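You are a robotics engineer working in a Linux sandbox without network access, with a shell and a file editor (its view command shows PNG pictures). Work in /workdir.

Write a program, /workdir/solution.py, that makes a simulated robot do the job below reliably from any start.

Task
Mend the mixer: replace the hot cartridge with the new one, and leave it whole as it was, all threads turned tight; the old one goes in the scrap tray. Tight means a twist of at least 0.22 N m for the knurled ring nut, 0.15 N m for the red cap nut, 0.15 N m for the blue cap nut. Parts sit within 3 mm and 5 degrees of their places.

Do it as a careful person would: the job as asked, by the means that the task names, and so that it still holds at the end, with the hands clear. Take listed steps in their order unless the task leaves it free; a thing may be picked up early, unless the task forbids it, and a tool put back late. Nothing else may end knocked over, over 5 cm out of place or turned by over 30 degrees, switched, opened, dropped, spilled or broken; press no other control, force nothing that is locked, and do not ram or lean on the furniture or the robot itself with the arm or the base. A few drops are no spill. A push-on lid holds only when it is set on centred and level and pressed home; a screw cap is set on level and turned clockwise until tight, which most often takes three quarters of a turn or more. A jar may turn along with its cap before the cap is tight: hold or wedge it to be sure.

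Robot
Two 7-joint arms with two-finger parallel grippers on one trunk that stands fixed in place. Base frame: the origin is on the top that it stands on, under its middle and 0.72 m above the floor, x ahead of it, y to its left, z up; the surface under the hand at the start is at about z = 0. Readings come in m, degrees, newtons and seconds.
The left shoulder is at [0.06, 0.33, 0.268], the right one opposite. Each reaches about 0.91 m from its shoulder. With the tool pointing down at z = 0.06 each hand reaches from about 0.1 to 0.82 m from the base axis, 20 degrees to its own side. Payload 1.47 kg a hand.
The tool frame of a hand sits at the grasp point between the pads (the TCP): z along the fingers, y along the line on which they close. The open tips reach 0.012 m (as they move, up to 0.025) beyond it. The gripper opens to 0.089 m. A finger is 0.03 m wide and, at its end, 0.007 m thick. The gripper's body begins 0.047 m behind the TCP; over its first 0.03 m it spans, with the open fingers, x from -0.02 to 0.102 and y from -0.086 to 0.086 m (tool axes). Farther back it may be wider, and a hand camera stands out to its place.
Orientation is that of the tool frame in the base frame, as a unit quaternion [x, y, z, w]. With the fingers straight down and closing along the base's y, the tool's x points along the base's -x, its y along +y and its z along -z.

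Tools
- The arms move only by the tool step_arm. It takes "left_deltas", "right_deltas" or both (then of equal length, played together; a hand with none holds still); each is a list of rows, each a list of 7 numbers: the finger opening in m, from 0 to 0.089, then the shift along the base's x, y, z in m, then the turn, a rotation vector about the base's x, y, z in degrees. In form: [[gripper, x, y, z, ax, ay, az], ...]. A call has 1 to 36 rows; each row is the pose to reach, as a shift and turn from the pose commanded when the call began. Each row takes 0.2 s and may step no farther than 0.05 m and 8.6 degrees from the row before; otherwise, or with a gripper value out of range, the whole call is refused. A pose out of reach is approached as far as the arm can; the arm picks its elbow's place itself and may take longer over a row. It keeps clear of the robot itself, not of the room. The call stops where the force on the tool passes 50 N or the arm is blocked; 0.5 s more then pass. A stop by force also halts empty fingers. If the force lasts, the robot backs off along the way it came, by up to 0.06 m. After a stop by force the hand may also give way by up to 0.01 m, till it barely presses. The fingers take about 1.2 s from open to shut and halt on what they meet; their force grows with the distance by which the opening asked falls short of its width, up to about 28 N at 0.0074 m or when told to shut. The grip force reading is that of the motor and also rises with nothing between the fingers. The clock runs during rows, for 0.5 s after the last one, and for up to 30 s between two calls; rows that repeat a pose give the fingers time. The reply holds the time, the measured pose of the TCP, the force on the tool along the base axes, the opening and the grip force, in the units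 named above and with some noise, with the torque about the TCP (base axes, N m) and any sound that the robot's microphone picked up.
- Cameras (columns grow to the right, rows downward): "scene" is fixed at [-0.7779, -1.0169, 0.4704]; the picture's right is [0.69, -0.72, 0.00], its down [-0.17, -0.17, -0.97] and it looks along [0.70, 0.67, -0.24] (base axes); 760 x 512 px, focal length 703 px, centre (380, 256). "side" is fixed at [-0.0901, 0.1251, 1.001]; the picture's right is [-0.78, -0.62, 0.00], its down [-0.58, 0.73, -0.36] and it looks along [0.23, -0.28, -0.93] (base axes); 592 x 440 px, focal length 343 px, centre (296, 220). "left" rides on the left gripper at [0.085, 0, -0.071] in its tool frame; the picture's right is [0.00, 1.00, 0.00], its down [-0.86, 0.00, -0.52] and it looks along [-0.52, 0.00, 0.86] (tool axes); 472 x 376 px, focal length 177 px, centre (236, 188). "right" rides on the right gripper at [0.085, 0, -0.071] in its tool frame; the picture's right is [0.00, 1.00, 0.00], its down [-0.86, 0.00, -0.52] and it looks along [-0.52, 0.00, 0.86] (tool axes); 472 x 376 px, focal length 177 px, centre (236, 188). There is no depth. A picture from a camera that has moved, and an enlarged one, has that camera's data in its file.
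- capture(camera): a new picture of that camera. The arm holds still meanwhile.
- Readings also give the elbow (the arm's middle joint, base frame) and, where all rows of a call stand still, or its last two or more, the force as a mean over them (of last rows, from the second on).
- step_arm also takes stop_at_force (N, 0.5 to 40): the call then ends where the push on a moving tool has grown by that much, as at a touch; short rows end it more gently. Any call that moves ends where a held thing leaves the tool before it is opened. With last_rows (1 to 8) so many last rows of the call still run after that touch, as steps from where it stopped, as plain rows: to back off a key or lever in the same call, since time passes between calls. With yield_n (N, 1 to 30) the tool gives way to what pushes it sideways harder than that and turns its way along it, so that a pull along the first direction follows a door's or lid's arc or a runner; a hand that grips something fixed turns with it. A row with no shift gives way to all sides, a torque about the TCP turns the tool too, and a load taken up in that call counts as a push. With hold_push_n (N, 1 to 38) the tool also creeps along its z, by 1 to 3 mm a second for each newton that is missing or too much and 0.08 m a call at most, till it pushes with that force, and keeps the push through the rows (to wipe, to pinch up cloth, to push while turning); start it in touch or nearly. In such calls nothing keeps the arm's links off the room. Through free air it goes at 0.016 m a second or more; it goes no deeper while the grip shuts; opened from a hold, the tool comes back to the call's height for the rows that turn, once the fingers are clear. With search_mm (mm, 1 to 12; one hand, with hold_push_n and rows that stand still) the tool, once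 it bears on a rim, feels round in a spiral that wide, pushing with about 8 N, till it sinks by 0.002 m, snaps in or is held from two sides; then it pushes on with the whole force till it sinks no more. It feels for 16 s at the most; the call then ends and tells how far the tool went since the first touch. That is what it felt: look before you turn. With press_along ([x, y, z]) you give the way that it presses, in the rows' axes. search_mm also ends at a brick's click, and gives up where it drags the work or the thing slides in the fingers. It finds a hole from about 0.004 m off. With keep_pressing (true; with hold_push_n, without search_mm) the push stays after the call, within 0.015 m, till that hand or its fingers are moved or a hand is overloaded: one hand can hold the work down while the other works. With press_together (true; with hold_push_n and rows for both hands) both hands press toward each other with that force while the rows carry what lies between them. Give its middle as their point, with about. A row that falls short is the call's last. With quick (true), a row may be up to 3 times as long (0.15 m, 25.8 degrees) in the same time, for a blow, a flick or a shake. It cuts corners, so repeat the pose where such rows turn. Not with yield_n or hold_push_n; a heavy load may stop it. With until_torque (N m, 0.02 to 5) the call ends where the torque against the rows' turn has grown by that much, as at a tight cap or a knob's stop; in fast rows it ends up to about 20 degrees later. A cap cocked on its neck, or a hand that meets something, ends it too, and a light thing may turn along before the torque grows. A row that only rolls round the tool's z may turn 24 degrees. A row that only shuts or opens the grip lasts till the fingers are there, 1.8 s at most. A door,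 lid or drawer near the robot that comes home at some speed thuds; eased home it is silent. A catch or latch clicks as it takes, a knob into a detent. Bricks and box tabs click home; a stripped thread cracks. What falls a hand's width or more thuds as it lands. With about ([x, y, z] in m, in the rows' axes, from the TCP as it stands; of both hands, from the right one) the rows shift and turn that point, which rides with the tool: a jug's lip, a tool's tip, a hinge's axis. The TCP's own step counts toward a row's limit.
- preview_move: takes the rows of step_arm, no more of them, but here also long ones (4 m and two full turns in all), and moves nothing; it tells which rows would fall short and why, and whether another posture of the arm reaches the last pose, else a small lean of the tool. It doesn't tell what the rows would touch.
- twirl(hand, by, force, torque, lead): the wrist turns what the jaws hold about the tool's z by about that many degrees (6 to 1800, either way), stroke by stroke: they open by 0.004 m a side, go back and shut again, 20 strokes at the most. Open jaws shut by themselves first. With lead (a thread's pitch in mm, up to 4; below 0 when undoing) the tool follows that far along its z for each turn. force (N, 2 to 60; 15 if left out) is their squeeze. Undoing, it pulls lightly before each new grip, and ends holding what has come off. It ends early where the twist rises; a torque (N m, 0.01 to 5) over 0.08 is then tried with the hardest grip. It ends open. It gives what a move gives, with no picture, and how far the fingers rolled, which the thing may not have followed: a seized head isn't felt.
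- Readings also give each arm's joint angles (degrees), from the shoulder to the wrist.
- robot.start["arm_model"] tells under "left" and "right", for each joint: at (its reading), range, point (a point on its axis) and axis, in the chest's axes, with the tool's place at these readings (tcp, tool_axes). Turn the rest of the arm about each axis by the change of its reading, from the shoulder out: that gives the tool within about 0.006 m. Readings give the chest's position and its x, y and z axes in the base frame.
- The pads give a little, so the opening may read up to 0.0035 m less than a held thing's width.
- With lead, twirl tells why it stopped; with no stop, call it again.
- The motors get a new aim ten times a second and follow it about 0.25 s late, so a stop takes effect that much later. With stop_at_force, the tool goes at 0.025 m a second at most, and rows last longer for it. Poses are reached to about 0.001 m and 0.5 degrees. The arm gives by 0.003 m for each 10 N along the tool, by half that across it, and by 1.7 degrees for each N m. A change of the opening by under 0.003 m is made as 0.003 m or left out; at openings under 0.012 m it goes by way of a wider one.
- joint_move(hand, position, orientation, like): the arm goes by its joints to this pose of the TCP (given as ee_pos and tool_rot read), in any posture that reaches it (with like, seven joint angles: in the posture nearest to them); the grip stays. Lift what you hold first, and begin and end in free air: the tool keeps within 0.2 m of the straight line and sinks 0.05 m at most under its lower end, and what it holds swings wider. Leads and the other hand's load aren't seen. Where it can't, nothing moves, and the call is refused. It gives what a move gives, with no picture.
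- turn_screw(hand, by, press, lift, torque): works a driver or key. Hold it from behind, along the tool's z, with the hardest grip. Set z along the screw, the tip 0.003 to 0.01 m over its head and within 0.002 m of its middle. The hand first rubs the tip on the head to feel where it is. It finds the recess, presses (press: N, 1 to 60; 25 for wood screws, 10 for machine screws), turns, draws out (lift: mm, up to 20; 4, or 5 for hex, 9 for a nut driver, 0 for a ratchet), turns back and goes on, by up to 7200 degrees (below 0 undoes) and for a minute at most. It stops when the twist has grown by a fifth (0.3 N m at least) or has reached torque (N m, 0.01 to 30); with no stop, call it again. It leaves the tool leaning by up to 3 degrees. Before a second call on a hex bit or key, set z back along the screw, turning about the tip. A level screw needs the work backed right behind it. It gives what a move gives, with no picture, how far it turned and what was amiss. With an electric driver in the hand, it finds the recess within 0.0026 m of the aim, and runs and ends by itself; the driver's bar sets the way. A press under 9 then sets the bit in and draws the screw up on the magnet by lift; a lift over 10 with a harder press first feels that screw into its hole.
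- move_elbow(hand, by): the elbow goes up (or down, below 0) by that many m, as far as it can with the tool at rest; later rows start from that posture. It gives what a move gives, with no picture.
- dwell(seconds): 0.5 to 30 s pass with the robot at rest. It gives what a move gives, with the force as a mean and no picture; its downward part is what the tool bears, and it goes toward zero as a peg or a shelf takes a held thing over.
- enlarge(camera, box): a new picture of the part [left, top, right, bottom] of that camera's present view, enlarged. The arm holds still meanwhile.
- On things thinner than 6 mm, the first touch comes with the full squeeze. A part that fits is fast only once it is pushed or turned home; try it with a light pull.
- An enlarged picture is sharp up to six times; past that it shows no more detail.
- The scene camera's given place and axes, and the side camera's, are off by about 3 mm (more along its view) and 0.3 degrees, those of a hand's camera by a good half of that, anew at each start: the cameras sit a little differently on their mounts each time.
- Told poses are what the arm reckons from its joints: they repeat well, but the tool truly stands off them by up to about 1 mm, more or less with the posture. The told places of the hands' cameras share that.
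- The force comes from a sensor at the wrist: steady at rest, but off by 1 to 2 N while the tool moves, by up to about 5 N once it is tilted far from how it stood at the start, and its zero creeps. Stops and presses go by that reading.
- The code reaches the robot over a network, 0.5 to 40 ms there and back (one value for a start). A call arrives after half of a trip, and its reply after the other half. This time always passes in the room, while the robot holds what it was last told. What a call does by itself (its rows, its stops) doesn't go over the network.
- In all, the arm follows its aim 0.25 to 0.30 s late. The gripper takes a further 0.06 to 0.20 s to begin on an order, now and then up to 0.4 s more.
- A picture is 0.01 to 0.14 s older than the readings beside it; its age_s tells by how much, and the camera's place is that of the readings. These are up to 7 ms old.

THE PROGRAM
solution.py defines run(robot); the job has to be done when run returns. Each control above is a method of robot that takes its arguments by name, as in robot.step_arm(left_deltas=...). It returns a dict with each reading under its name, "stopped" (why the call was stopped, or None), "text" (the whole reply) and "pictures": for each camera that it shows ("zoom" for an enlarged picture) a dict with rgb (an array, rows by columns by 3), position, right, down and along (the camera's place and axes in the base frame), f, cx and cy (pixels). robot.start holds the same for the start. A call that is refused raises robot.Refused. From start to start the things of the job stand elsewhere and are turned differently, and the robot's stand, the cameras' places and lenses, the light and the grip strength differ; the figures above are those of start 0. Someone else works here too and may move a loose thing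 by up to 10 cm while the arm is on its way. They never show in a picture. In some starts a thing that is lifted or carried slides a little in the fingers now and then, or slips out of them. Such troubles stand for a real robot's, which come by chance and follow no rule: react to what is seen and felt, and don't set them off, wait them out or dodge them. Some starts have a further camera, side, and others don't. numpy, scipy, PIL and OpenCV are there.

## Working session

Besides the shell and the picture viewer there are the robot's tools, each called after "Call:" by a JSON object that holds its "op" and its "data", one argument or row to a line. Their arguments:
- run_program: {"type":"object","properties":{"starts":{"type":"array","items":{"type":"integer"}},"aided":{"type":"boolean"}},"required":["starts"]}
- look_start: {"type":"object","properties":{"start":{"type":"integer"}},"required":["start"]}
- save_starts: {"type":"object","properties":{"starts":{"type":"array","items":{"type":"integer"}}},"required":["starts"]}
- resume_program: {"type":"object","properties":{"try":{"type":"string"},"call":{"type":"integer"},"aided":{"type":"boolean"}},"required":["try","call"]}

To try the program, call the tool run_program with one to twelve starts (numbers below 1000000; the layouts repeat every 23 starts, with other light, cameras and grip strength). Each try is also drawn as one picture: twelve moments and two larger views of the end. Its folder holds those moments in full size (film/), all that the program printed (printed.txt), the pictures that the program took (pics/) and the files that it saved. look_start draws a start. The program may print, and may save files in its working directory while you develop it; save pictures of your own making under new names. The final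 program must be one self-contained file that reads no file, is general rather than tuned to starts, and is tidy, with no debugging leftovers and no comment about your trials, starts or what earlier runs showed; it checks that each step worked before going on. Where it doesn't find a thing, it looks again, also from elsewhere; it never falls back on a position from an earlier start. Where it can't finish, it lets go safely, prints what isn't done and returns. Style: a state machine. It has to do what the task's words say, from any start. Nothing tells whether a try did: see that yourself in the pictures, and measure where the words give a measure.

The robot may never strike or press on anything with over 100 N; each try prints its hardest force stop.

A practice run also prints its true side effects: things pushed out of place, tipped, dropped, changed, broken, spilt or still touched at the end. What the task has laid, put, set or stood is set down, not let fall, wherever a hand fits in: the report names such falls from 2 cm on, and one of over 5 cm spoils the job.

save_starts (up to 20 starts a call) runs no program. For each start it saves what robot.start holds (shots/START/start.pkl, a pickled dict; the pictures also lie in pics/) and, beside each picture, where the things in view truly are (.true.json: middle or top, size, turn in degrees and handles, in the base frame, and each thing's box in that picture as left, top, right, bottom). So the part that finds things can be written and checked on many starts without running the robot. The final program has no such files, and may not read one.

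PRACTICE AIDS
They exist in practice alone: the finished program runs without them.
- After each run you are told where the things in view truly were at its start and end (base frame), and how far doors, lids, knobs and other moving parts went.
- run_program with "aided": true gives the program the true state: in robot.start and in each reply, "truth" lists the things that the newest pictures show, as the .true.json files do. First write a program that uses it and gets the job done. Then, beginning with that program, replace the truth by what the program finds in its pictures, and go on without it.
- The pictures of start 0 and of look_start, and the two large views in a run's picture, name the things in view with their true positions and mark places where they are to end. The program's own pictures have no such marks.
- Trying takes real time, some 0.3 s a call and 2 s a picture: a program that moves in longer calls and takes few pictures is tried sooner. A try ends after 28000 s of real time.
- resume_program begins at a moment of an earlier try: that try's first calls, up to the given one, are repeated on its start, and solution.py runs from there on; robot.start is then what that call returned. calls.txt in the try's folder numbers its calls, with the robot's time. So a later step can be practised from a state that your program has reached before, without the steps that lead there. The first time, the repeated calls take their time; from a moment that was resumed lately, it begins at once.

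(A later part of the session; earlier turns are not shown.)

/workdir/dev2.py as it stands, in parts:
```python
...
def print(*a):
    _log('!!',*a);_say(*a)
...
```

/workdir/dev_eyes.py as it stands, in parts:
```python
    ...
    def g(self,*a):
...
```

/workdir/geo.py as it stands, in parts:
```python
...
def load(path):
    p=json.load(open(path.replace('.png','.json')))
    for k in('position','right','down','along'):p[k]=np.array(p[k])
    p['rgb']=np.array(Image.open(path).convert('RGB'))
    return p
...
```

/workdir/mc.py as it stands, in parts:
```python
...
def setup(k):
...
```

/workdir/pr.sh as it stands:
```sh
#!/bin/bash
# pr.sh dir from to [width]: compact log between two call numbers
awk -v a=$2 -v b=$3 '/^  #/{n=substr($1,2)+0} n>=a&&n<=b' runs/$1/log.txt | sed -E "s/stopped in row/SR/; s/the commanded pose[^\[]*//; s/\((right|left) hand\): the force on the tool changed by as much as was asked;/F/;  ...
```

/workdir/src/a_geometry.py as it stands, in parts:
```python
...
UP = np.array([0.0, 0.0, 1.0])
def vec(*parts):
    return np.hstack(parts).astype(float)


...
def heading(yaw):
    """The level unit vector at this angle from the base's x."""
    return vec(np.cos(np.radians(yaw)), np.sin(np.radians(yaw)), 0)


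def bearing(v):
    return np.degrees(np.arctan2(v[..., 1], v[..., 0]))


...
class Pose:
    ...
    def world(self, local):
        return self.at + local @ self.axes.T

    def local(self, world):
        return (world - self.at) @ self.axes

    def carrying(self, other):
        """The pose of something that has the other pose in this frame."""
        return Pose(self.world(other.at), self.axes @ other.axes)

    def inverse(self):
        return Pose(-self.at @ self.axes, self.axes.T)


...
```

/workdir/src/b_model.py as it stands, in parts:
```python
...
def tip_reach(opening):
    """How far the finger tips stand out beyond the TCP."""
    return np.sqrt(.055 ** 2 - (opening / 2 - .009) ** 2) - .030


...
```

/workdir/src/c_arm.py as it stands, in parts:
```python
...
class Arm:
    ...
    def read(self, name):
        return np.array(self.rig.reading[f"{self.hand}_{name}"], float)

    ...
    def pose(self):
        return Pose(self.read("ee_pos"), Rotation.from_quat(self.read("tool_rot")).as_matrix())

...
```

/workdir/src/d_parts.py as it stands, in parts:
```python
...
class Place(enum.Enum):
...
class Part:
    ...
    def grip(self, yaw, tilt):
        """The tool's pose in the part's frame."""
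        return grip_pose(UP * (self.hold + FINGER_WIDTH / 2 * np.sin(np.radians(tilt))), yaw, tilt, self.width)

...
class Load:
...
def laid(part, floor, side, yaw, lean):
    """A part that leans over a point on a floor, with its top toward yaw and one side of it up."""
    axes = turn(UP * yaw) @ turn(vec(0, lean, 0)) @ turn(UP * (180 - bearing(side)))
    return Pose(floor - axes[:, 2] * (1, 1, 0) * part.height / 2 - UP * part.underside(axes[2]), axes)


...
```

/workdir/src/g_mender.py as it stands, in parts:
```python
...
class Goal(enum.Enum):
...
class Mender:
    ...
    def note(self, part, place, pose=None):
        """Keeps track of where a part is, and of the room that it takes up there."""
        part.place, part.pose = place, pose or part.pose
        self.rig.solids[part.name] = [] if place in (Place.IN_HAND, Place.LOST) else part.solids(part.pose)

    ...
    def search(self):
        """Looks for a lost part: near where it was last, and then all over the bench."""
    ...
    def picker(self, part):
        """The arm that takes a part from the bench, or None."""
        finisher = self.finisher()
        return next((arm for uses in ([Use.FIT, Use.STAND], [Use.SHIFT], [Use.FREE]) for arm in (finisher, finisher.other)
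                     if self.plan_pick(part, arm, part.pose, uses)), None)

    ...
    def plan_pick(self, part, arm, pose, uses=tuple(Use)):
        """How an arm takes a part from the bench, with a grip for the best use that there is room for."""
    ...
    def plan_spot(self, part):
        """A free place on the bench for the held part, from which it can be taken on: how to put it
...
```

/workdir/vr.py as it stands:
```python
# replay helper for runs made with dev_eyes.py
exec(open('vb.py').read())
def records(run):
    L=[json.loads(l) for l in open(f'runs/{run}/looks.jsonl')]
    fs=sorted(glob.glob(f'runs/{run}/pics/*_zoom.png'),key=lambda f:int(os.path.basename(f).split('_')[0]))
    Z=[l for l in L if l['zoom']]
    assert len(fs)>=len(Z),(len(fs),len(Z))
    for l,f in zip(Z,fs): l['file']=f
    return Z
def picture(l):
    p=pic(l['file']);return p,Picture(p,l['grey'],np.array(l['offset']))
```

View /tmp/a.png

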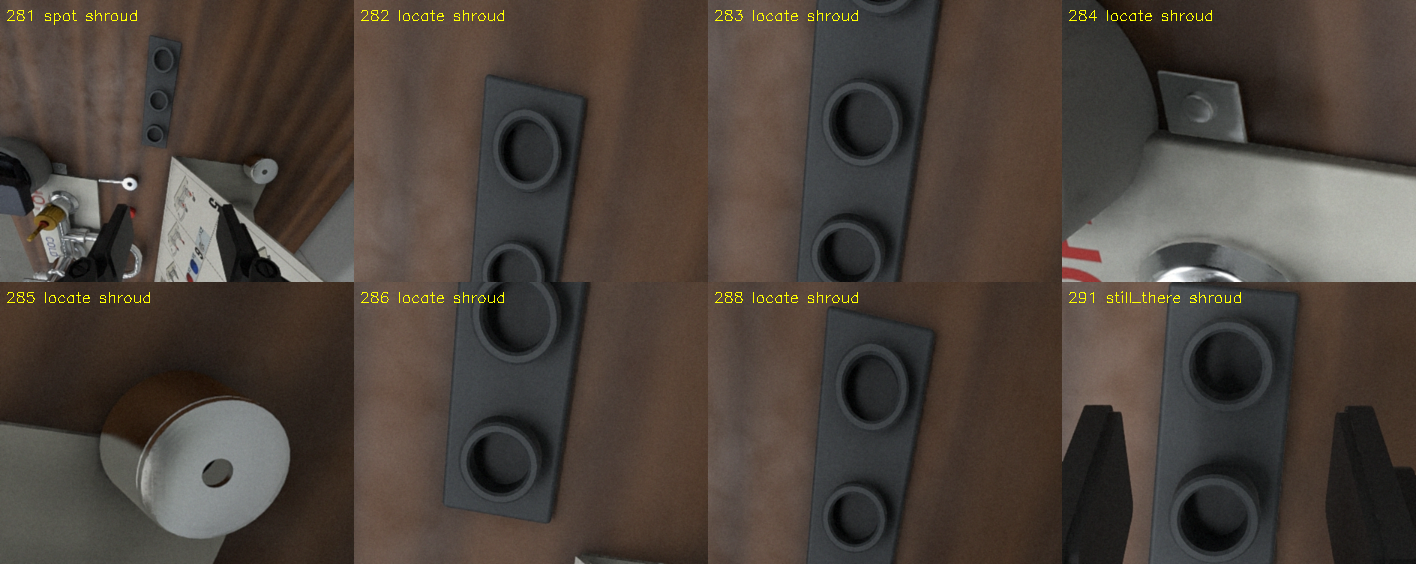

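```bash
cd /workdir && ./pr.sh 031_start74 273 279 230; echo; ./pr.sh 031_start84 82 86 230;echo; ./pr.sh 031_start84 186 189 230; echo;  ./pr.sh 031_start74 82 85 230; grep -h -o "stopped[^\[]*left the tool[^\[]*" runs/031*/log.txt | sort | uniq -c | head -5
```

```text
 #273 joint l t=611.2 p=[0.3205, 0.1405, 0.0842] F=[-0.3, 0.6, 0.0] Mz=0.02 o=0.0595 g=0.0 
 E still_there shroud True score 0.83 
 #275 step_13 l t=614.4 p=[0.3196, 0.1405, 0.0342] F=[-0.1, 0.5, 0.5] Mz=0.02 o=0.0595 g=0.1 {'stop_a': 5} 
 #276 step_1 l t=616.3 p=[0.3199, 0.1402, 0.0343] F=[-0.4, 0.6, 0.5] Mz=0.02 o=0.0456 g=27.2 
 #277 step_5 l t=617.8 p=[0.3199, 0.1402, 0.0841] F=[-0.1, 0.6, -0.2] Mz=0.01 o=0.0456 g=27.1 
@ fit shroud call 277 t=617.8 cpu=25
 #278 joint l t=620.0 p=[0.263, 0.1758, 0.1317] F=[0.0, 0.5, 0.3] Mz=0.05 o=0.04 g=1.3 ['heard: thud']
!! FIT: the shroud slipped from the fingers
@ recover shroud call 278 t=620.0 cpu=26
 #279 step_1 l t=621.4 p=[0.2633, 0.1755, 0.1317] F=[0.0, 0.5, 0.3] Mz=0.05 o=0.06 g=0.0 
@ search shroud call 279 t=621.4 cpu=26

 #82 step_3 l t=193.1 p=[0.0651, -0.0747, 0.1128] F=[0.1, 0.0, -0.5] Mz=0.0 o=0.0281 g=27.9 ['head pan, tilt: [-27.1, 67.0]']
 #83 step_2 l t=194.1 p=[0.0651, -0.0747, 0.1127] F=[0.1, 0.0, -0.7] Mz=0.0 o=0.0281 g=28.3 ['head pan, tilt: [-27.1, 67.0]']
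 #84 step_6 l t=195.8 p=[0.0649, -0.075, 0.154] F=[0.3, -0.3, -0.8] Mz=0.0 o=0.0281 g=28.3 ['head pan, tilt: [-27.1, 67.0]']
@ set_down lever call 84 t=195.8 cpu=14
 #85 joint l t=197.4 p=[0.1823, -0.065, 0.1673] F=[0.2, -1.2, 0.2] Mz=0.01 o=0.0 g=18.7 stopped (left hand): the held thing left the tool; ['head pan, tilt: [-27.1, 67.0]']
!! SET_DOWN: the lever slipped from the fingers
@ recover lever call 85 t=197.4 cpu=14
 #86 step_1 l t=199.0 p=[0.1822, -0.065, 0.1672] F=[0.3, -1.1, 0.3] Mz=0.0 o=0.0416 g=0.0 ['head pan, tilt: [-27.1, 67.0]']
@ search lever call 86 t=199.0 cpu=14

 #186 step_13 l t=407.6 p=[0.1681, 0.0904, 0.0733] F=[-0.3, 0.0, 0.3] Mz=0.0 o=0.0335 g=0.0 {'stop_a': 5} ['head pan, tilt: [-27.1, 67.0]']
 #187 step_1 l t=409.2 p=[0.168, 0.0905, 0.0732] F=[-0.3, 0.2, 0.2] Mz=0.0 o=0.0076 g=27.8 ['head pan, tilt: [-27.1, 67.0]']
 #188 step_5 l t=410.6 p=[0.1678, 0.0904, 0.1214] F=[0.1, 0.3, 0.1] Mz=0.0 o=0.0 g=22.6 SR 5 (left hand): the held thing left the tool; ['head pan, tilt: [-27.1, 67.0]']
!! PICK_UP: the new cartridge slipped from the fingers
@ recover new cartridge call 188 t=410.6 cpu=20
 #189 step_1 l t=412.0 p=[0.1678, 0.0904, 0.1213] F=[0.0, 0.3, 0.0] Mz=-0.01 o=0.034 g=0.0 ['head pan, tilt: [-27.1, 67.0]']
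@ search new cartridge call 189 t=412.0 cpu=20

 #82 step_4 l t=192.1 p=[0.0639, -0.0754, 0.1077] F=[-0.4, 0.1, 0.4] Mz=0.0 o=0.0281 g=27.7 
 #83 step_3 l t=193.3 p=[0.0648, -0.075, 0.1124] F=[-1.6, 0.8, -0.9] Mz=0.0 o=0.0281 g=27.9 
 #84 step_2 l t=194.2 p=[0.0648, -0.0751, 0.1122] F=[-0.8, 0.2, -0.6] Mz=0.0 o=0.0281 g=28.3 
 #85 step_6 l t=195.8 p=[0.0646, -0.075, 0.1535] F=[-0.3, 0.0, 0.1] Mz=0.01 o=0.0 g=11.9 SR 6 (left hand): the held thing left the tool; 
!! LIFT_OFF: the lever slipped from the fingers
@ recover lever call 85 t=195.8 cpu=16
      1 stopped (left hand): the held thing left the tool; the commanded pose is now the measured one 
      1 stopped in row 1 (right hand): the held thing left the tool; the commanded pose is now the measured one 
      2 stopped in row 5 (left hand): the held thing left the tool; the commanded pose is now the measured one 
      1 stopped in row 5 (right hand): the held thing left the tool; the commanded pose is now the measured one 
      1 stopped in row 6 (left hand): the held thing left the tool; the commanded pose is now the measured one 
```

```bash
cd /workdir && python - <<'E'
exec(open('vr.py').read())
Z=records('031_start84')
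sel=[l for l in Z if l['n'] in (88,89,90,94,95,290,296,299,302)]+[l for l in Z if l['n']>386 and 'locate' in l['tag']][:3]
ims=[cv2.resize(cv2.imread(l['file']),(354,282)) for l in sel]
for im,l in zip(ims,sel): cv2.putText(im,f"{l['n']} {l['tag']}",(5,20),0,.5,(0,255,255),1)
ims+=[ims[0]*0]*12
cv2.imwrite('/tmp/a.png',np.vstack([np.hstack(ims[k:k+4]) for k in (0,4,8)]))
E
```

```text
(no output)
```

View /tmp/a.png

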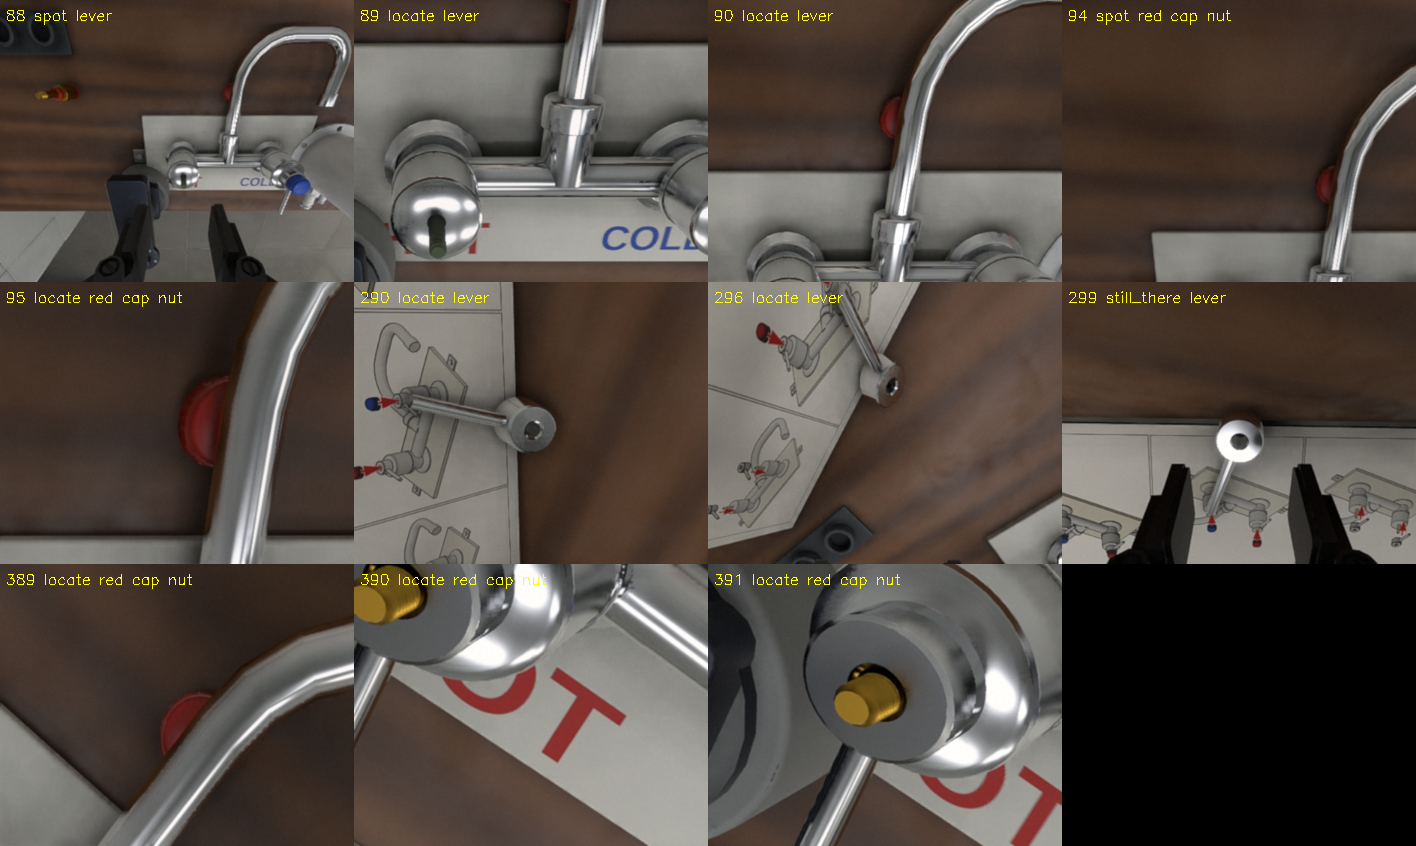

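```bash
cd /workdir && sed -n '/pick_up new/,/gauge/p' runs/031_start78/log.txt | grep -v -E 'joint|step_1 ' | sed -E "s/stopped in row/SR/; s/the commanded pose[^\[]*//; s/\((right|left) hand\): the force on the tool changed by as much as was asked;/F/; s/\['(stops so far|head pan)[^]]*\]//; s/ q=\[[^]]*\]//; s/ Mz=[^ ]*//;s/ +/ /g" | grep -v '^@ recover' | cut -c1-130 | head -70; echo; grep -B8 -A3 '^!! FIT' runs/031_start83/log.txt | sed -E "s/stopped in row/SR/; s/the commanded pose[^\[]*//; s/\((right|left) hand\): the force on the tool changed by as much as was asked;/F/; s/\['(stops so far|head pan)[^]]*\]//; s/ q=\[[^]]*\]//; s/ +/ /g" | cut -c1-250
```

```text
@ pick_up new cartridge call 24 t=28.4 cpu=11
 E locate new cartridge [0.1703 0.1729 0.01 ] x-129.5 z[0.18 0.98 0. ] score 0.64 
 E still_there new cartridge True score 0.64 
 #31 step_13 r t=40.8 p=[0.1839, 0.2447, 0.0545] F=[0.0, -0.3, -0.1] o=0.0339 g=0.2 {'stop_a': 5} ']
!! PICK_UP: the fingers met something on their way to the new cartridge
 #33 step_2 r t=42.5 p=[0.1838, 0.2447, 0.0694] F=[0.0, -0.2, -0.4] o=0.0339 g=0.0 ']
 #34 step_2 r t=43.5 p=[0.1838, 0.2449, 0.0843] F=[0.3, -0.2, -0.1] o=0.0339 g=0.1 ']
 #35 step_2 r t=44.5 p=[0.1839, 0.2449, 0.0991] F=[0.0, -0.2, -0.2] o=0.0339 g=0.0 ']
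 #36 step_2 r t=45.6 p=[0.1838, 0.2451, 0.1148] F=[-0.1, -0.2, -0.4] o=0.0339 g=0.1 ']
 #37 step_2 r t=46.7 p=[0.1838, 0.2449, 0.1291] F=[-0.1, -0.3, 0.2] o=0.0339 g=0.1 ']
 #38 step_2 r t=47.6 p=[0.1837, 0.2448, 0.1446] F=[0.0, -0.1, -0.2] o=0.0339 g=0.1 ']
 #39 step_2 r t=48.6 p=[0.1839, 0.2446, 0.1594] F=[-0.1, -0.1, -0.3] o=0.0339 g=0.1 ']
@ pick_up new cartridge call 39 t=48.6 cpu=12
 E locate new cartridge [0.1716 0.1731 0.01 ] x-129.1 z[0.18 0.98 0. ] score 0.67 
 E still_there new cartridge True score 0.67 
 #45 step_13 r t=57.3 p=[0.183, 0.2357, 0.0272] F=[-0.2, -0.3, 0.4] o=0.0339 g=0.1 {'stop_a': 5} ']
!! PICK_UP: the fingers did not close on the new cartridge
 #48 step_2 r t=61.2 p=[0.183, 0.2356, 0.0422] F=[-0.3, -0.2, 0.1] o=0.0336 g=0.1 ']
 #49 step_2 r t=62.2 p=[0.1832, 0.2357, 0.0574] F=[-0.2, -0.1, -0.2] o=0.0336 g=0.0 ']
@ pick_up new cartridge call 49 t=62.2 cpu=13
 E locate new cartridge [0.1716 0.1733 0.01 ] x-130.6 z[0.2 0.98 0. ] score 0.66 
 E still_there new cartridge True score 0.66 
 #55 step_13 r t=69.5 p=[0.1846, 0.2335, 0.0314] F=[-0.3, 0.4, 0.4] o=0.0336 g=0.1 {'stop_a': 5} ']
 #57 step_6 r t=72.2 p=[0.1841, 0.2336, 0.0682] F=[-0.4, 0.1, -0.1] o=0.0 g=22.7 SR 5 (right hand): the held thing left the tool; 
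!! PICK_UP: the new cartridge slipped from the fingers
@ search new cartridge call 58 t=73.5 cpu=13
 E locate new cartridge [0.1742 0.1738 0.01 ] x-130.2 z[0.2 0.98 0. ] score 0.67 
 E spot new cartridge [0.1742 0.1738 0.01 ] x-130.2 z[0.2 0.98 0. ] score 0.67 
@ pick_up new cartridge call 61 t=75.3 cpu=15
 E locate new cartridge [0.1744 0.1734 0.01 ] x-130.6 z[0.2 0.98 0. ] score 0.68 
 E still_there new cartridge True score 0.68 
 #67 step_13 r t=83.5 p=[0.1868, 0.2333, 0.0307] F=[-0.2, 0.0, 0.4] o=0.0339 g=0.0 {'stop_a': 5} ']
 #69 step_6 r t=86.6 p=[0.1867, 0.2333, 0.0808] F=[0.0, -0.1, -0.6] o=0.0075 g=28.1 ']
@ set_down new cartridge call 69 t=86.6 cpu=15
 #71 step_2 r t=88.6 p=[0.2056, 0.2618, 0.0506] F=[-0.1, 0.1, -0.4] o=0.0075 g=28.2 ']
 #72 step_8 r t=90.8 p=[0.206, 0.2613, 0.0303] F=[-0.4, 0.1, 0.8] o=0.0075 g=27.2 {'stop_a': 4} SR 8 F ']
 #73 step_2 r t=91.8 p=[0.2058, 0.2612, 0.0301] F=[0.1, -0.2, 0.8] o=0.0075 g=27.9 {'stop_a': 4} SR 2 F ']
 #75 step_2 r t=94.1 p=[0.2059, 0.2616, 0.0806] F=[0.1, 0.0, 0.6] o=0.0339 g=0.0 ']
 E locate new cartridge [0.1919 0.2018 0.01 ] x-133.5 z[0.25 0.97 0. ] score 0.68 
@ pick_up new cartridge call 77 t=95.5 cpu=16
 E locate new cartridge [0.1914 0.2016 0.01 ] x-133.9 z[0.26 0.97 0. ] score 0.67 
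 E still_there new cartridge True score 0.67 
 #83 step_13 r t=103.2 p=[0.2094, 0.2696, 0.0304] F=[-0.3, -0.3, 0.4] o=0.0339 g=0.0 {'stop_a': 5} ']
!! PICK_UP: the fingers did not close on the new cartridge
 #86 step_2 r t=107.4 p=[0.2101, 0.2718, 0.0498] F=[-0.3, -0.4, 0.1] o=0.0339 g=0.0 ']
 #87 step_2 r t=108.4 p=[0.2101, 0.2724, 0.0651] F=[-0.4, 0.0, -0.1] o=0.0339 g=0.0 ']
@ pick_up new cartridge call 87 t=108.4 cpu=17
 E locate new cartridge [0.2078 0.1955 0.01 ] x-125.1 z[0.11 0.99 0. ] score 0.64 
 E still_there new cartridge True score 0.64 
 #93 step_13 r t=116.3 p=[0.2146, 0.2584, 0.0267] F=[-0.6, -0.1, 0.2] o=0.0339 g=0.1 {'stop_a': 5} ']
!! PICK_UP: the fingers did not close on the new cartridge
 #96 step_2 r t=119.8 p=[0.2144, 0.2584, 0.0418] F=[-0.2, -0.3, 0.0] o=0.0336 g=0.1 ']
 #97 step_2 r t=120.8 p=[0.2145, 0.2586, 0.057] F=[-0.1, -0.2, 0.1] o=0.0336 g=0.0 ']
@ pick_up new cartridge call 97 t=120.8 cpu=17
 E locate new cartridge [0.2083 0.1955 0.01 ] x-125.4 z[0.11 0.99 0. ] score 0.66 
 E still_there new cartridge True score 0.66 
 #103 step_13 r t=128.1 p=[0.215, 0.2564, 0.0307] F=[-0.1, 0.1, 0.2] o=0.0336 g=0.0 {'stop_a': 5} ']
 #105 step_5 r t=131.2 p=[0.2156, 0.2558, 0.0805] F=[-0.6, 0.1, -0.4] o=0.0075 g=28.6 ']
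@ set_down new cartridge call 105 t=131.2 cpu=18
 #107 step_2 r t=133.4 p=[0.2198, 0.2826, 0.0508] F=[-0.2, 0.3, -0.2] o=0.0075 g=27.5 ']
 #108 step_8 r t=135.4 p=[0.2198, 0.2827, 0.0309] F=[0.0, 0.4, 0.6] o=0.0075 g=27.7 {'stop_a': 4} SR 8 F ']
 #109 step_3 r t=136.5 p=[0.2198, 0.2829, 0.0309] F=[-0.2, -0.1, 0.9] o=0.0075 g=28.1 {'stop_a': 4} SR 3 F ']
 #111 step_2 r t=138.6 p=[0.2199, 0.2814, 0.0805] F=[-0.2, 0.2, 0.4] o=0.0336 g=0.1 ']
 E locate new cartridge [0.224 0.2215 0.01 ] x-117.4 z[-0.03 1. 0. ] score 0.59 
@ pick_up new cartridge call 113 t=139.9 cpu=19
 E locate new cartridge [0.2208 0.2215 0.01 ] x-119.2 z[0.01 1. 0. ] score 0.65 
 E still_there new cartridge True score 0.65 
 #119 step_13 r t=148.1 p=[0.2209, 0.2915, 0.0305] F=[-0.2, 0.0, 0.3] o=0.0336 g=0.0 {'stop_a': 5} ']
 #121 step_6 r t=151.2 p=[0.2217, 0.2918, 0.0806] F=[-0.3, -0.2, -0.8] o=0.0075 g=27.9 ']
@ set_down new cartridge call 121 t=151.2 cpu=20

 #354 step_22 r t=774.7 p=[0.0691, 0.2187, 0.1115] F=[0.1, 0.0, -0.6] Mz=0.01 o=0.0455 g=27.5 {'stop_a': 4} SR 16 F 
 #355 step_9 r t=775.6 p=[0.0694, 0.219, 0.1108] F=[0.2, -0.2, -0.7] Mz=0.01 o=0.0455 g=27.2 {'stop_a': 4} SR 2 F 
 #356 step_2 r t=794.6 p=[0.0705, 0.2173, 0.0799] F=[0.1, 9.3, 3.8] Mz=-0.02 o=0.0455 g=27.3 {'hold_p': 8, 'search': 4} ['the right tool went since the first touch: [0.0013, -0.0019, -0.0018]']
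 #357 step_1 r t=795.4 p=[0.0702, 0.2175, 0.0802] F=[0.2, 8.9, 4.6] Mz=-0.12 o=0.0455 g=26.7 {'stop_a': 4} 
 #358 step_3 r t=796.6 p=[0.0702, 0.2176, 0.0801] F=[0.5, 4.4, 11.7] Mz=-0.03 o=0.0455 g=27.0 
 #359 step_2 r t=797.5 p=[0.0702, 0.2176, 0.0801] F=[1.8, 7.8, 4.0] Mz=-0.05 o=0.0455 g=26.2 
 #360 step_1 r t=799.0 p=[0.0698, 0.2173, 0.08] F=[0.0, 0.0, -0.1] Mz=0.01 o=0.0548 g=0.0 
 #361 step_4 r t=800.3 p=[0.0693, 0.2105, 0.1575] F=[0.1, 0.0, -0.1] Mz=0.01 o=0.0548 g=0.2 
!! FIT: the right hand did not get where it was sent
@ recover shroud call 361 t=800.3 cpu=26
 #362 step_1 r t=801.3 p=[0.0692, 0.2106, 0.1577] F=[0.1, 0.1, 0.0] Mz=0.01 o=0.0597 g=0.0 
 #363 step_2 r t=802.3 p=[0.0693, 0.2108, 0.1724] F=[0.1, 0.1, -0.2] Mz=0.02 o=0.0597 g=0.0 
```

```bash
cd /workdir && grep -E '^  #(31|46|56|68|84|94|104|120) ' runs/031_start78/log.txt | cut -c1-210; grep -B3 '^!! PICK' runs/031_start87/log.txt | cut -c1-260; sed -n '/call 121 /,/gauge/p' runs/031_start78/log.txt | grep -E '^@|   E' | cut -c1-100; grep -E '^  #35[1-3] |^  #36[01]' runs/031_start83/log.txt | cut -c1-200
```

```text
  #31 step_13 r t=40.8 p=[0.1839, 0.2447, 0.0545] F=[0.0, -0.3, -0.1] Mz=0.0 o=0.0339 g=0.2 q=[78, 63, 0, 48, 0, 96, -1] {'stop_a': 5}  ['head pan, tilt: [14.2, 63.5]']
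  #46 step_1 r t=59.1 p=[0.183, 0.2354, 0.0269] F=[-0.2, 0.0, 0.1] Mz=0.0 o=0.0136 g=27.7 q=[77, 36, 1, 102, -1, 42, -2]   ['head pan, tilt: [14.2, 63.5]']
  #56 step_1 r t=70.9 p=[0.1846, 0.2334, 0.0314] F=[-0.5, 0.3, 0.3] Mz=-0.02 o=0.0075 g=28.3 q=[74, 29, 3, 121, -3, 12, 1]   ['head pan, tilt: [14.2, 63.5]']
  #68 step_1 r t=84.8 p=[0.1867, 0.2333, 0.0306] F=[-0.2, 0.2, 0.3] Mz=0.0 o=0.0075 g=27.9 q=[75, 29, 2, 120, -2, 12, 0]   ['head pan, tilt: [14.2, 63.5]']
  #84 step_1 r t=105.1 p=[0.2102, 0.272, 0.0354] F=[-0.5, -0.4, 1.0] Mz=0.03 o=0.0 g=22.5 q=[75, 60, 1, 56, -1, 82, 1]  stopped in row 1 (right hand): the held thing left the tool; the commanded pose is now the
  #94 step_1 r t=117.7 p=[0.2146, 0.2584, 0.0278] F=[-0.1, -0.1, 0.4] Mz=0.01 o=0.0136 g=27.9 q=[74, 41, 1, 93, -1, 46, -8]   ['head pan, tilt: [14.2, 63.5]']
  #104 step_1 r t=129.7 p=[0.2152, 0.2565, 0.0309] F=[-0.4, 0.2, 0.5] Mz=-0.01 o=0.0075 g=27.9 q=[74, 33, 1, 113, 8, 16, -16]   ['head pan, tilt: [14.2, 63.5]']
  #120 step_1 r t=149.4 p=[0.2215, 0.2918, 0.0318] F=[-0.3, 1.0, 2.5] Mz=0.02 o=0.0075 g=27.7 q=[78, 70, -3, 37, -2, 90, -13]   ['head pan, tilt: [14.2, 63.5]']
  #56 joint r t=86.6 p=[0.1973, 0.2757, 0.0804] F=[-0.5, 0.1, -0.3] Mz=-0.01 o=0.0341 g=0.1 q=[80, 30, -1, 106, -19, 30, 50]   
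   E still_there new cartridge True score 0.72 
  #58 step_13 r t=88.8 p=[0.1963, 0.2762, 0.0536] F=[-0.7, 0.0, -0.1] Mz=-0.01 o=0.0341 g=0.1 q=[81, 34, -2, 106, -20, 27, 51] {'stop_a': 5}  
!! PICK_UP: the fingers met something on their way to the new cartridge
--
  #72 joint r t=104.4 p=[0.197, 0.2757, 0.0809] F=[-0.3, 0.0, -0.2] Mz=-0.02 o=0.0341 g=0.1 q=[77, 30, 2, 106, -22, 30, -129]   
   E still_there new cartridge True score 0.71 
  #74 step_13 r t=106.7 p=[0.1971, 0.2756, 0.0535] F=[-0.3, -0.1, 0.0] Mz=-0.01 o=0.0341 g=0.1 q=[78, 33, 1, 106, -24, 27, -127] {'stop_a': 5}  
!! PICK_UP: the fingers met something on their way to the new cartridge
@ set_down new cartridge call 121 t=151.2 cpu=20
   E locate new cartridge [0.202  0.2813 0.    ] x0.0 z[0. 0. 1.] score 0.77 
@ gauge red cap nut call 132 t=167.8 cpu=21
  #351 joint r t=767.9 p=[0.3854, -0.2019, 0.1169] F=[-0.3, 0.0, -0.9] Mz=-0.01 o=0.0455 g=27.4 q=[26, -15, -12, 155, 26, 38, 88]   
  #352 joint r t=769.2 p=[0.3034, -0.1102, 0.186] F=[0.3, -0.1, -0.5] Mz=0.01 o=0.0455 g=26.8 q=[38, -18, -4, 142, 14, 65, 93]   
  #353 joint r t=771.0 p=[0.0682, 0.2191, 0.1636] F=[0.0, 0.4, -0.2] Mz=0.0 o=0.0455 g=27.6 q=[86, 10, 1, 121, 17, 35, 134]   
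  #360 step_1 r t=799.0 p=[0.0698, 0.2173, 0.08] F=[0.0, 0.0, -0.1] Mz=0.01 o=0.0548 g=0.0 q=[83, 19, 5, 124, 23, 23, 127]   
  #361 step_4 r t=800.3 p=[0.0693, 0.2105, 0.1575] F=[0.1, 0.0, -0.1] Mz=0.01 o=0.0548 g=0.2 q=[84, 10, 3, 122, 17, 35, 133]   
```

```bash
cd /workdir && cat > t1.py <<'E'
exec(open('mc.py').read().split("if __name__")[0])
m=setup(9);new=m.parts[-1];m.jobs=[(Goal.READY,new)]
for at,z in (((.1703,.1729),(.18,.98)),((.1914,.2016),(.26,.97)),((.2083,.1955),(.11,.99)),((.2208,.2215),(.01,1))):
    yaw=bearing(vec(z));pose=laid(new,vec(at,0)+heading(yaw)*.039,vec(1,0,0),yaw,90);m.note(new,Place.ON_BENCH,pose)
    a=m.picker(new);p=m.plan_pick(new,a,pose);g=pose.carrying(p.grip)
    print(a.hand,p.use.name,g.at,'z',g.axes[:,2],'tip',g.world(UP*tip_reach(.008)),'corners',[pose.local(g.world(vec(x,0,tip_reach(.008)))).round(4) for x in (-.015,.015)])
    a.load=Load(new,p.grip.inverse(),p.width,p.gape);m.arm=a;m.note(new,Place.IN_HAND)
    q,r=m.plan_spot(new);print('   ->',q.at,q.axes[:,2]);a.load=None
E
python t1.py
```

```text
right STAND [0.184 0.245 0.031] z [-0.082 -0.447 -0.891] tip [0.181 0.234 0.009] corners [array([ 0.006, -0.   ,  0.049]), array([-0.007, -0.   ,  0.075])]
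   -> [ 0.28 -0.28  0.  ] [0. 0. 1.]
right STAND [0.21  0.27  0.031] z [-0.08  -0.298 -0.951] tip [0.208 0.262 0.007] corners [array([0.002, 0.   , 0.049]), array([-0.007,  0.   ,  0.077])]
   -> [ 0.34 -0.28  0.  ] [0. 0. 1.]
right STAND [0.216 0.265 0.031] z [-0.034 -0.307 -0.951] tip [0.215 0.258 0.007] corners [array([ 0.002, -0.   ,  0.049]), array([-0.007,  0.   ,  0.077])]
   -> [ 0.34 -0.28  0.  ] [0. 0. 1.]
right STAND [0.222 0.292 0.031] z [-0.003 -0.309 -0.951] tip [0.221 0.284 0.007] corners [array([0.002, 0.   , 0.049]), array([-0.007,  0.   ,  0.077])]
   -> [ 0.34 -0.28  0.  ] [0. 0. 1.]
```

```bash
cd /workdir && python - <<'E'
import re,glob,collections
D=collections.defaultdict(list)
for f in sorted(glob.glob('runs/031*/log.txt')):
    L=open(f).read().split('\n');part=None
    for i,l in enumerate(L):
        if l.startswith('@'): part=l.split(' call')[0][2:]
        if 'still_there' in l and 'True' in l and 'step_1 ' in L[i+2] and L[i+1].startswith('  #'):
            g=lambda s:[float(x) for x in re.search(r'p=\[(.*?)\]',s)[1].split(',')]
            fz=float(re.search(r'F=\[(.*?)\]',L[i+2])[1].split(',')[2])
            D[part].append(f"{(g(L[i+2])[2]-g(L[i+1])[2])*1000:.1f}/{fz:.0f}")
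for k,v in D.items(): print(k,*v)
E
sed -n '/@ scrap/,/@ pick_up/p' runs/031_start92/log.txt | sed -E "s/stopped in row/SR/; s/the commanded pose[^\[]*//; s/\((right|left) hand\): the force on the tool changed by as much as was asked;/F/; s/\['(stops so far|head pan)[^]]*\]//; s/ q=\[[^]]*\]//; s/ Mz=[^ ]*//;s/ +/ /g" | cut -c1-150 | head -20; grep -E 'E survey' runs/031_start92/log.txt | cut -c1-260
```

```text
pick_up new cartridge -0.3/0 -0.1/0 0.0/0 0.0/0 -0.1/0 -0.2/-0 -0.3/0 -0.3/0 -0.1/0 -0.3/0 0.0/0 -0.1/0 5.0/1 1.1/0 0.2/0 1.3/2 -0.2/0 -0.1/1 -0.1/0 -0.1/0 -0.1/0 -0.1/0 0.9/-0 0.0/1 0.1/0 0.0/0 -0.1/0 -0.1/0 -0.1/0 -0.2/1 0.0/0 -0.2/-0
pick_up ring nut 0.0/1 0.2/1 0.0/-0 0.1/0 0.0/1 0.3/1 -0.3/0 0.1/1 -0.1/0 0.2/0 -0.3/1 0.0/-0
pick_up shroud 0.1/1 0.1/0 0.1/0 -0.1/0 0.0/0 0.0/1 0.3/2 0.7/0 0.2/0 0.2/0 -0.1/1 0.0/1 0.1/0 0.2/1 0.1/0
pick_up lever 0.1/1 0.1/0 0.0/1 -0.1/0 0.1/-1 0.1/0 0.0/0 -0.1/-0 0.2/0 0.1/2 0.1/-0
pick_up red cap nut -0.1/0 0.0/0 0.0/1 1.5/3 0.9/2 1.1/2 0.2/0 0.0/1 0.0/0
@ scrap old cartridge call 194 t=438.7 cpu=20
 #195 joint l t=441.5 p=[0.2596, -0.3287, 0.1553] F=[0.4, 0.7, -1.4] o=0.0075 g=28.1 
 E tray [ 0.2369 -0.446 0. ] x0.3 z[0. 0. 1.] score 0.59 
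 #197 joint l t=443.8 p=[0.2259, -0.3999, 0.1497] F=[0.7, 0.7, -1.0] o=0.0075 g=28.0 
 #198 joint l t=446.5 p=[0.2332, -0.4307, 0.0996] F=[0.2, 0.2, -0.9] o=0.0075 g=28.1 
 #199 step_2 l t=447.4 p=[0.2328, -0.4305, 0.069] F=[0.7, 0.3, -1.1] o=0.0075 g=27.6 
 #200 step_8 l t=449.5 p=[0.2327, -0.4304, 0.042] F=[0.6, 0.8, 0.5] o=0.0075 g=27.7 {'stop_a': 4} 
 #201 step_1 l t=450.9 p=[0.2327, -0.4304, 0.0412] F=[0.7, 0.3, 0.0] o=0.0341 g=0.0 
 #202 step_4 l t=452.2 p=[0.2322, -0.4307, 0.121] F=[0.6, 0.3, -0.4] o=0.0341 g=0.1 
 #203 joint l t=455.1 p=[0.222, -0.3624, 0.1491] F=[0.2, 0.6, -0.7] o=0.0341 g=0.0 
 E in_tray old cartridge True score 0.59 
@ pick_up new cartridge call 204 t=455.1 cpu=21
   E survey  ['[ 0.0643 -0.0753  0.    ] x0.2 z[0. 0. 1.]', '[ 0.2372 -0.452   0.    ] x0.3 z[0. 0. 1.]', '[ 0.2903 -0.0814  0.    ] x-5.2 z[0. 0. 1.]', '[0.2365 0.1505 0.    ] x-0.0 z[0. 0. 1.]'] score 0.80 
```

```bash
cd /workdir && ls runs/031_start73/film | head -3; python - <<'E'
exec(open('vr.py').read())
Z=records('031_start74');l=[l for l in Z if l['n']==281][0]
a=cv2.resize(cv2.imread(l['file']),(700,558))
b=cv2.imread('shots/4/pics/000_scene.png');print(b.shape)
f=sorted(glob.glob('runs/031_start73/film/*'))[0];b=cv2.imread(f);print(b.shape)
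h,w=b.shape[:2];b=cv2.resize(b[int(.15*h):int(.9*h),int(.5*w):],(700,558))
cv2.imwrite('/tmp/a.png',np.hstack([a,b]))
E
grep -E 'E survey' runs/031_start74/log.txt | cut -c1-260; python - <<'E'
import json
for t in json.load(open('/workdir/shots/5/pics/000_scene.true.json'))['things']:
    if t['name']=='leaflet': print(t)
E
```

```text
00_0s.png
01_35s.png
02_59s.png
(512, 760, 3)
(400, 640, 3)
   E survey  ['[ 0.0631 -0.0758  0.    ] x0.1 z[0. 0. 1.]', '[ 0.2352 -0.4489  0.    ] x-0.1 z[0. 0. 1.]', '[ 0.2728 -0.1459  0.    ] x1.9 z[0. 0. 1.]', '[0.2337 0.1512 0.    ] x-0.2 z[0. 0. 1.]'] score 0.72 
{'name': 'leaflet', 'centre': [0.372, -0.143, 0.133], 'size': [0.42, 0.193, 0.265], 'yaw': -88.0, 'tilt': 0, 'foot_top_z': [0.0, 0.265], 'box': [30, 0, 383, 326]}
```

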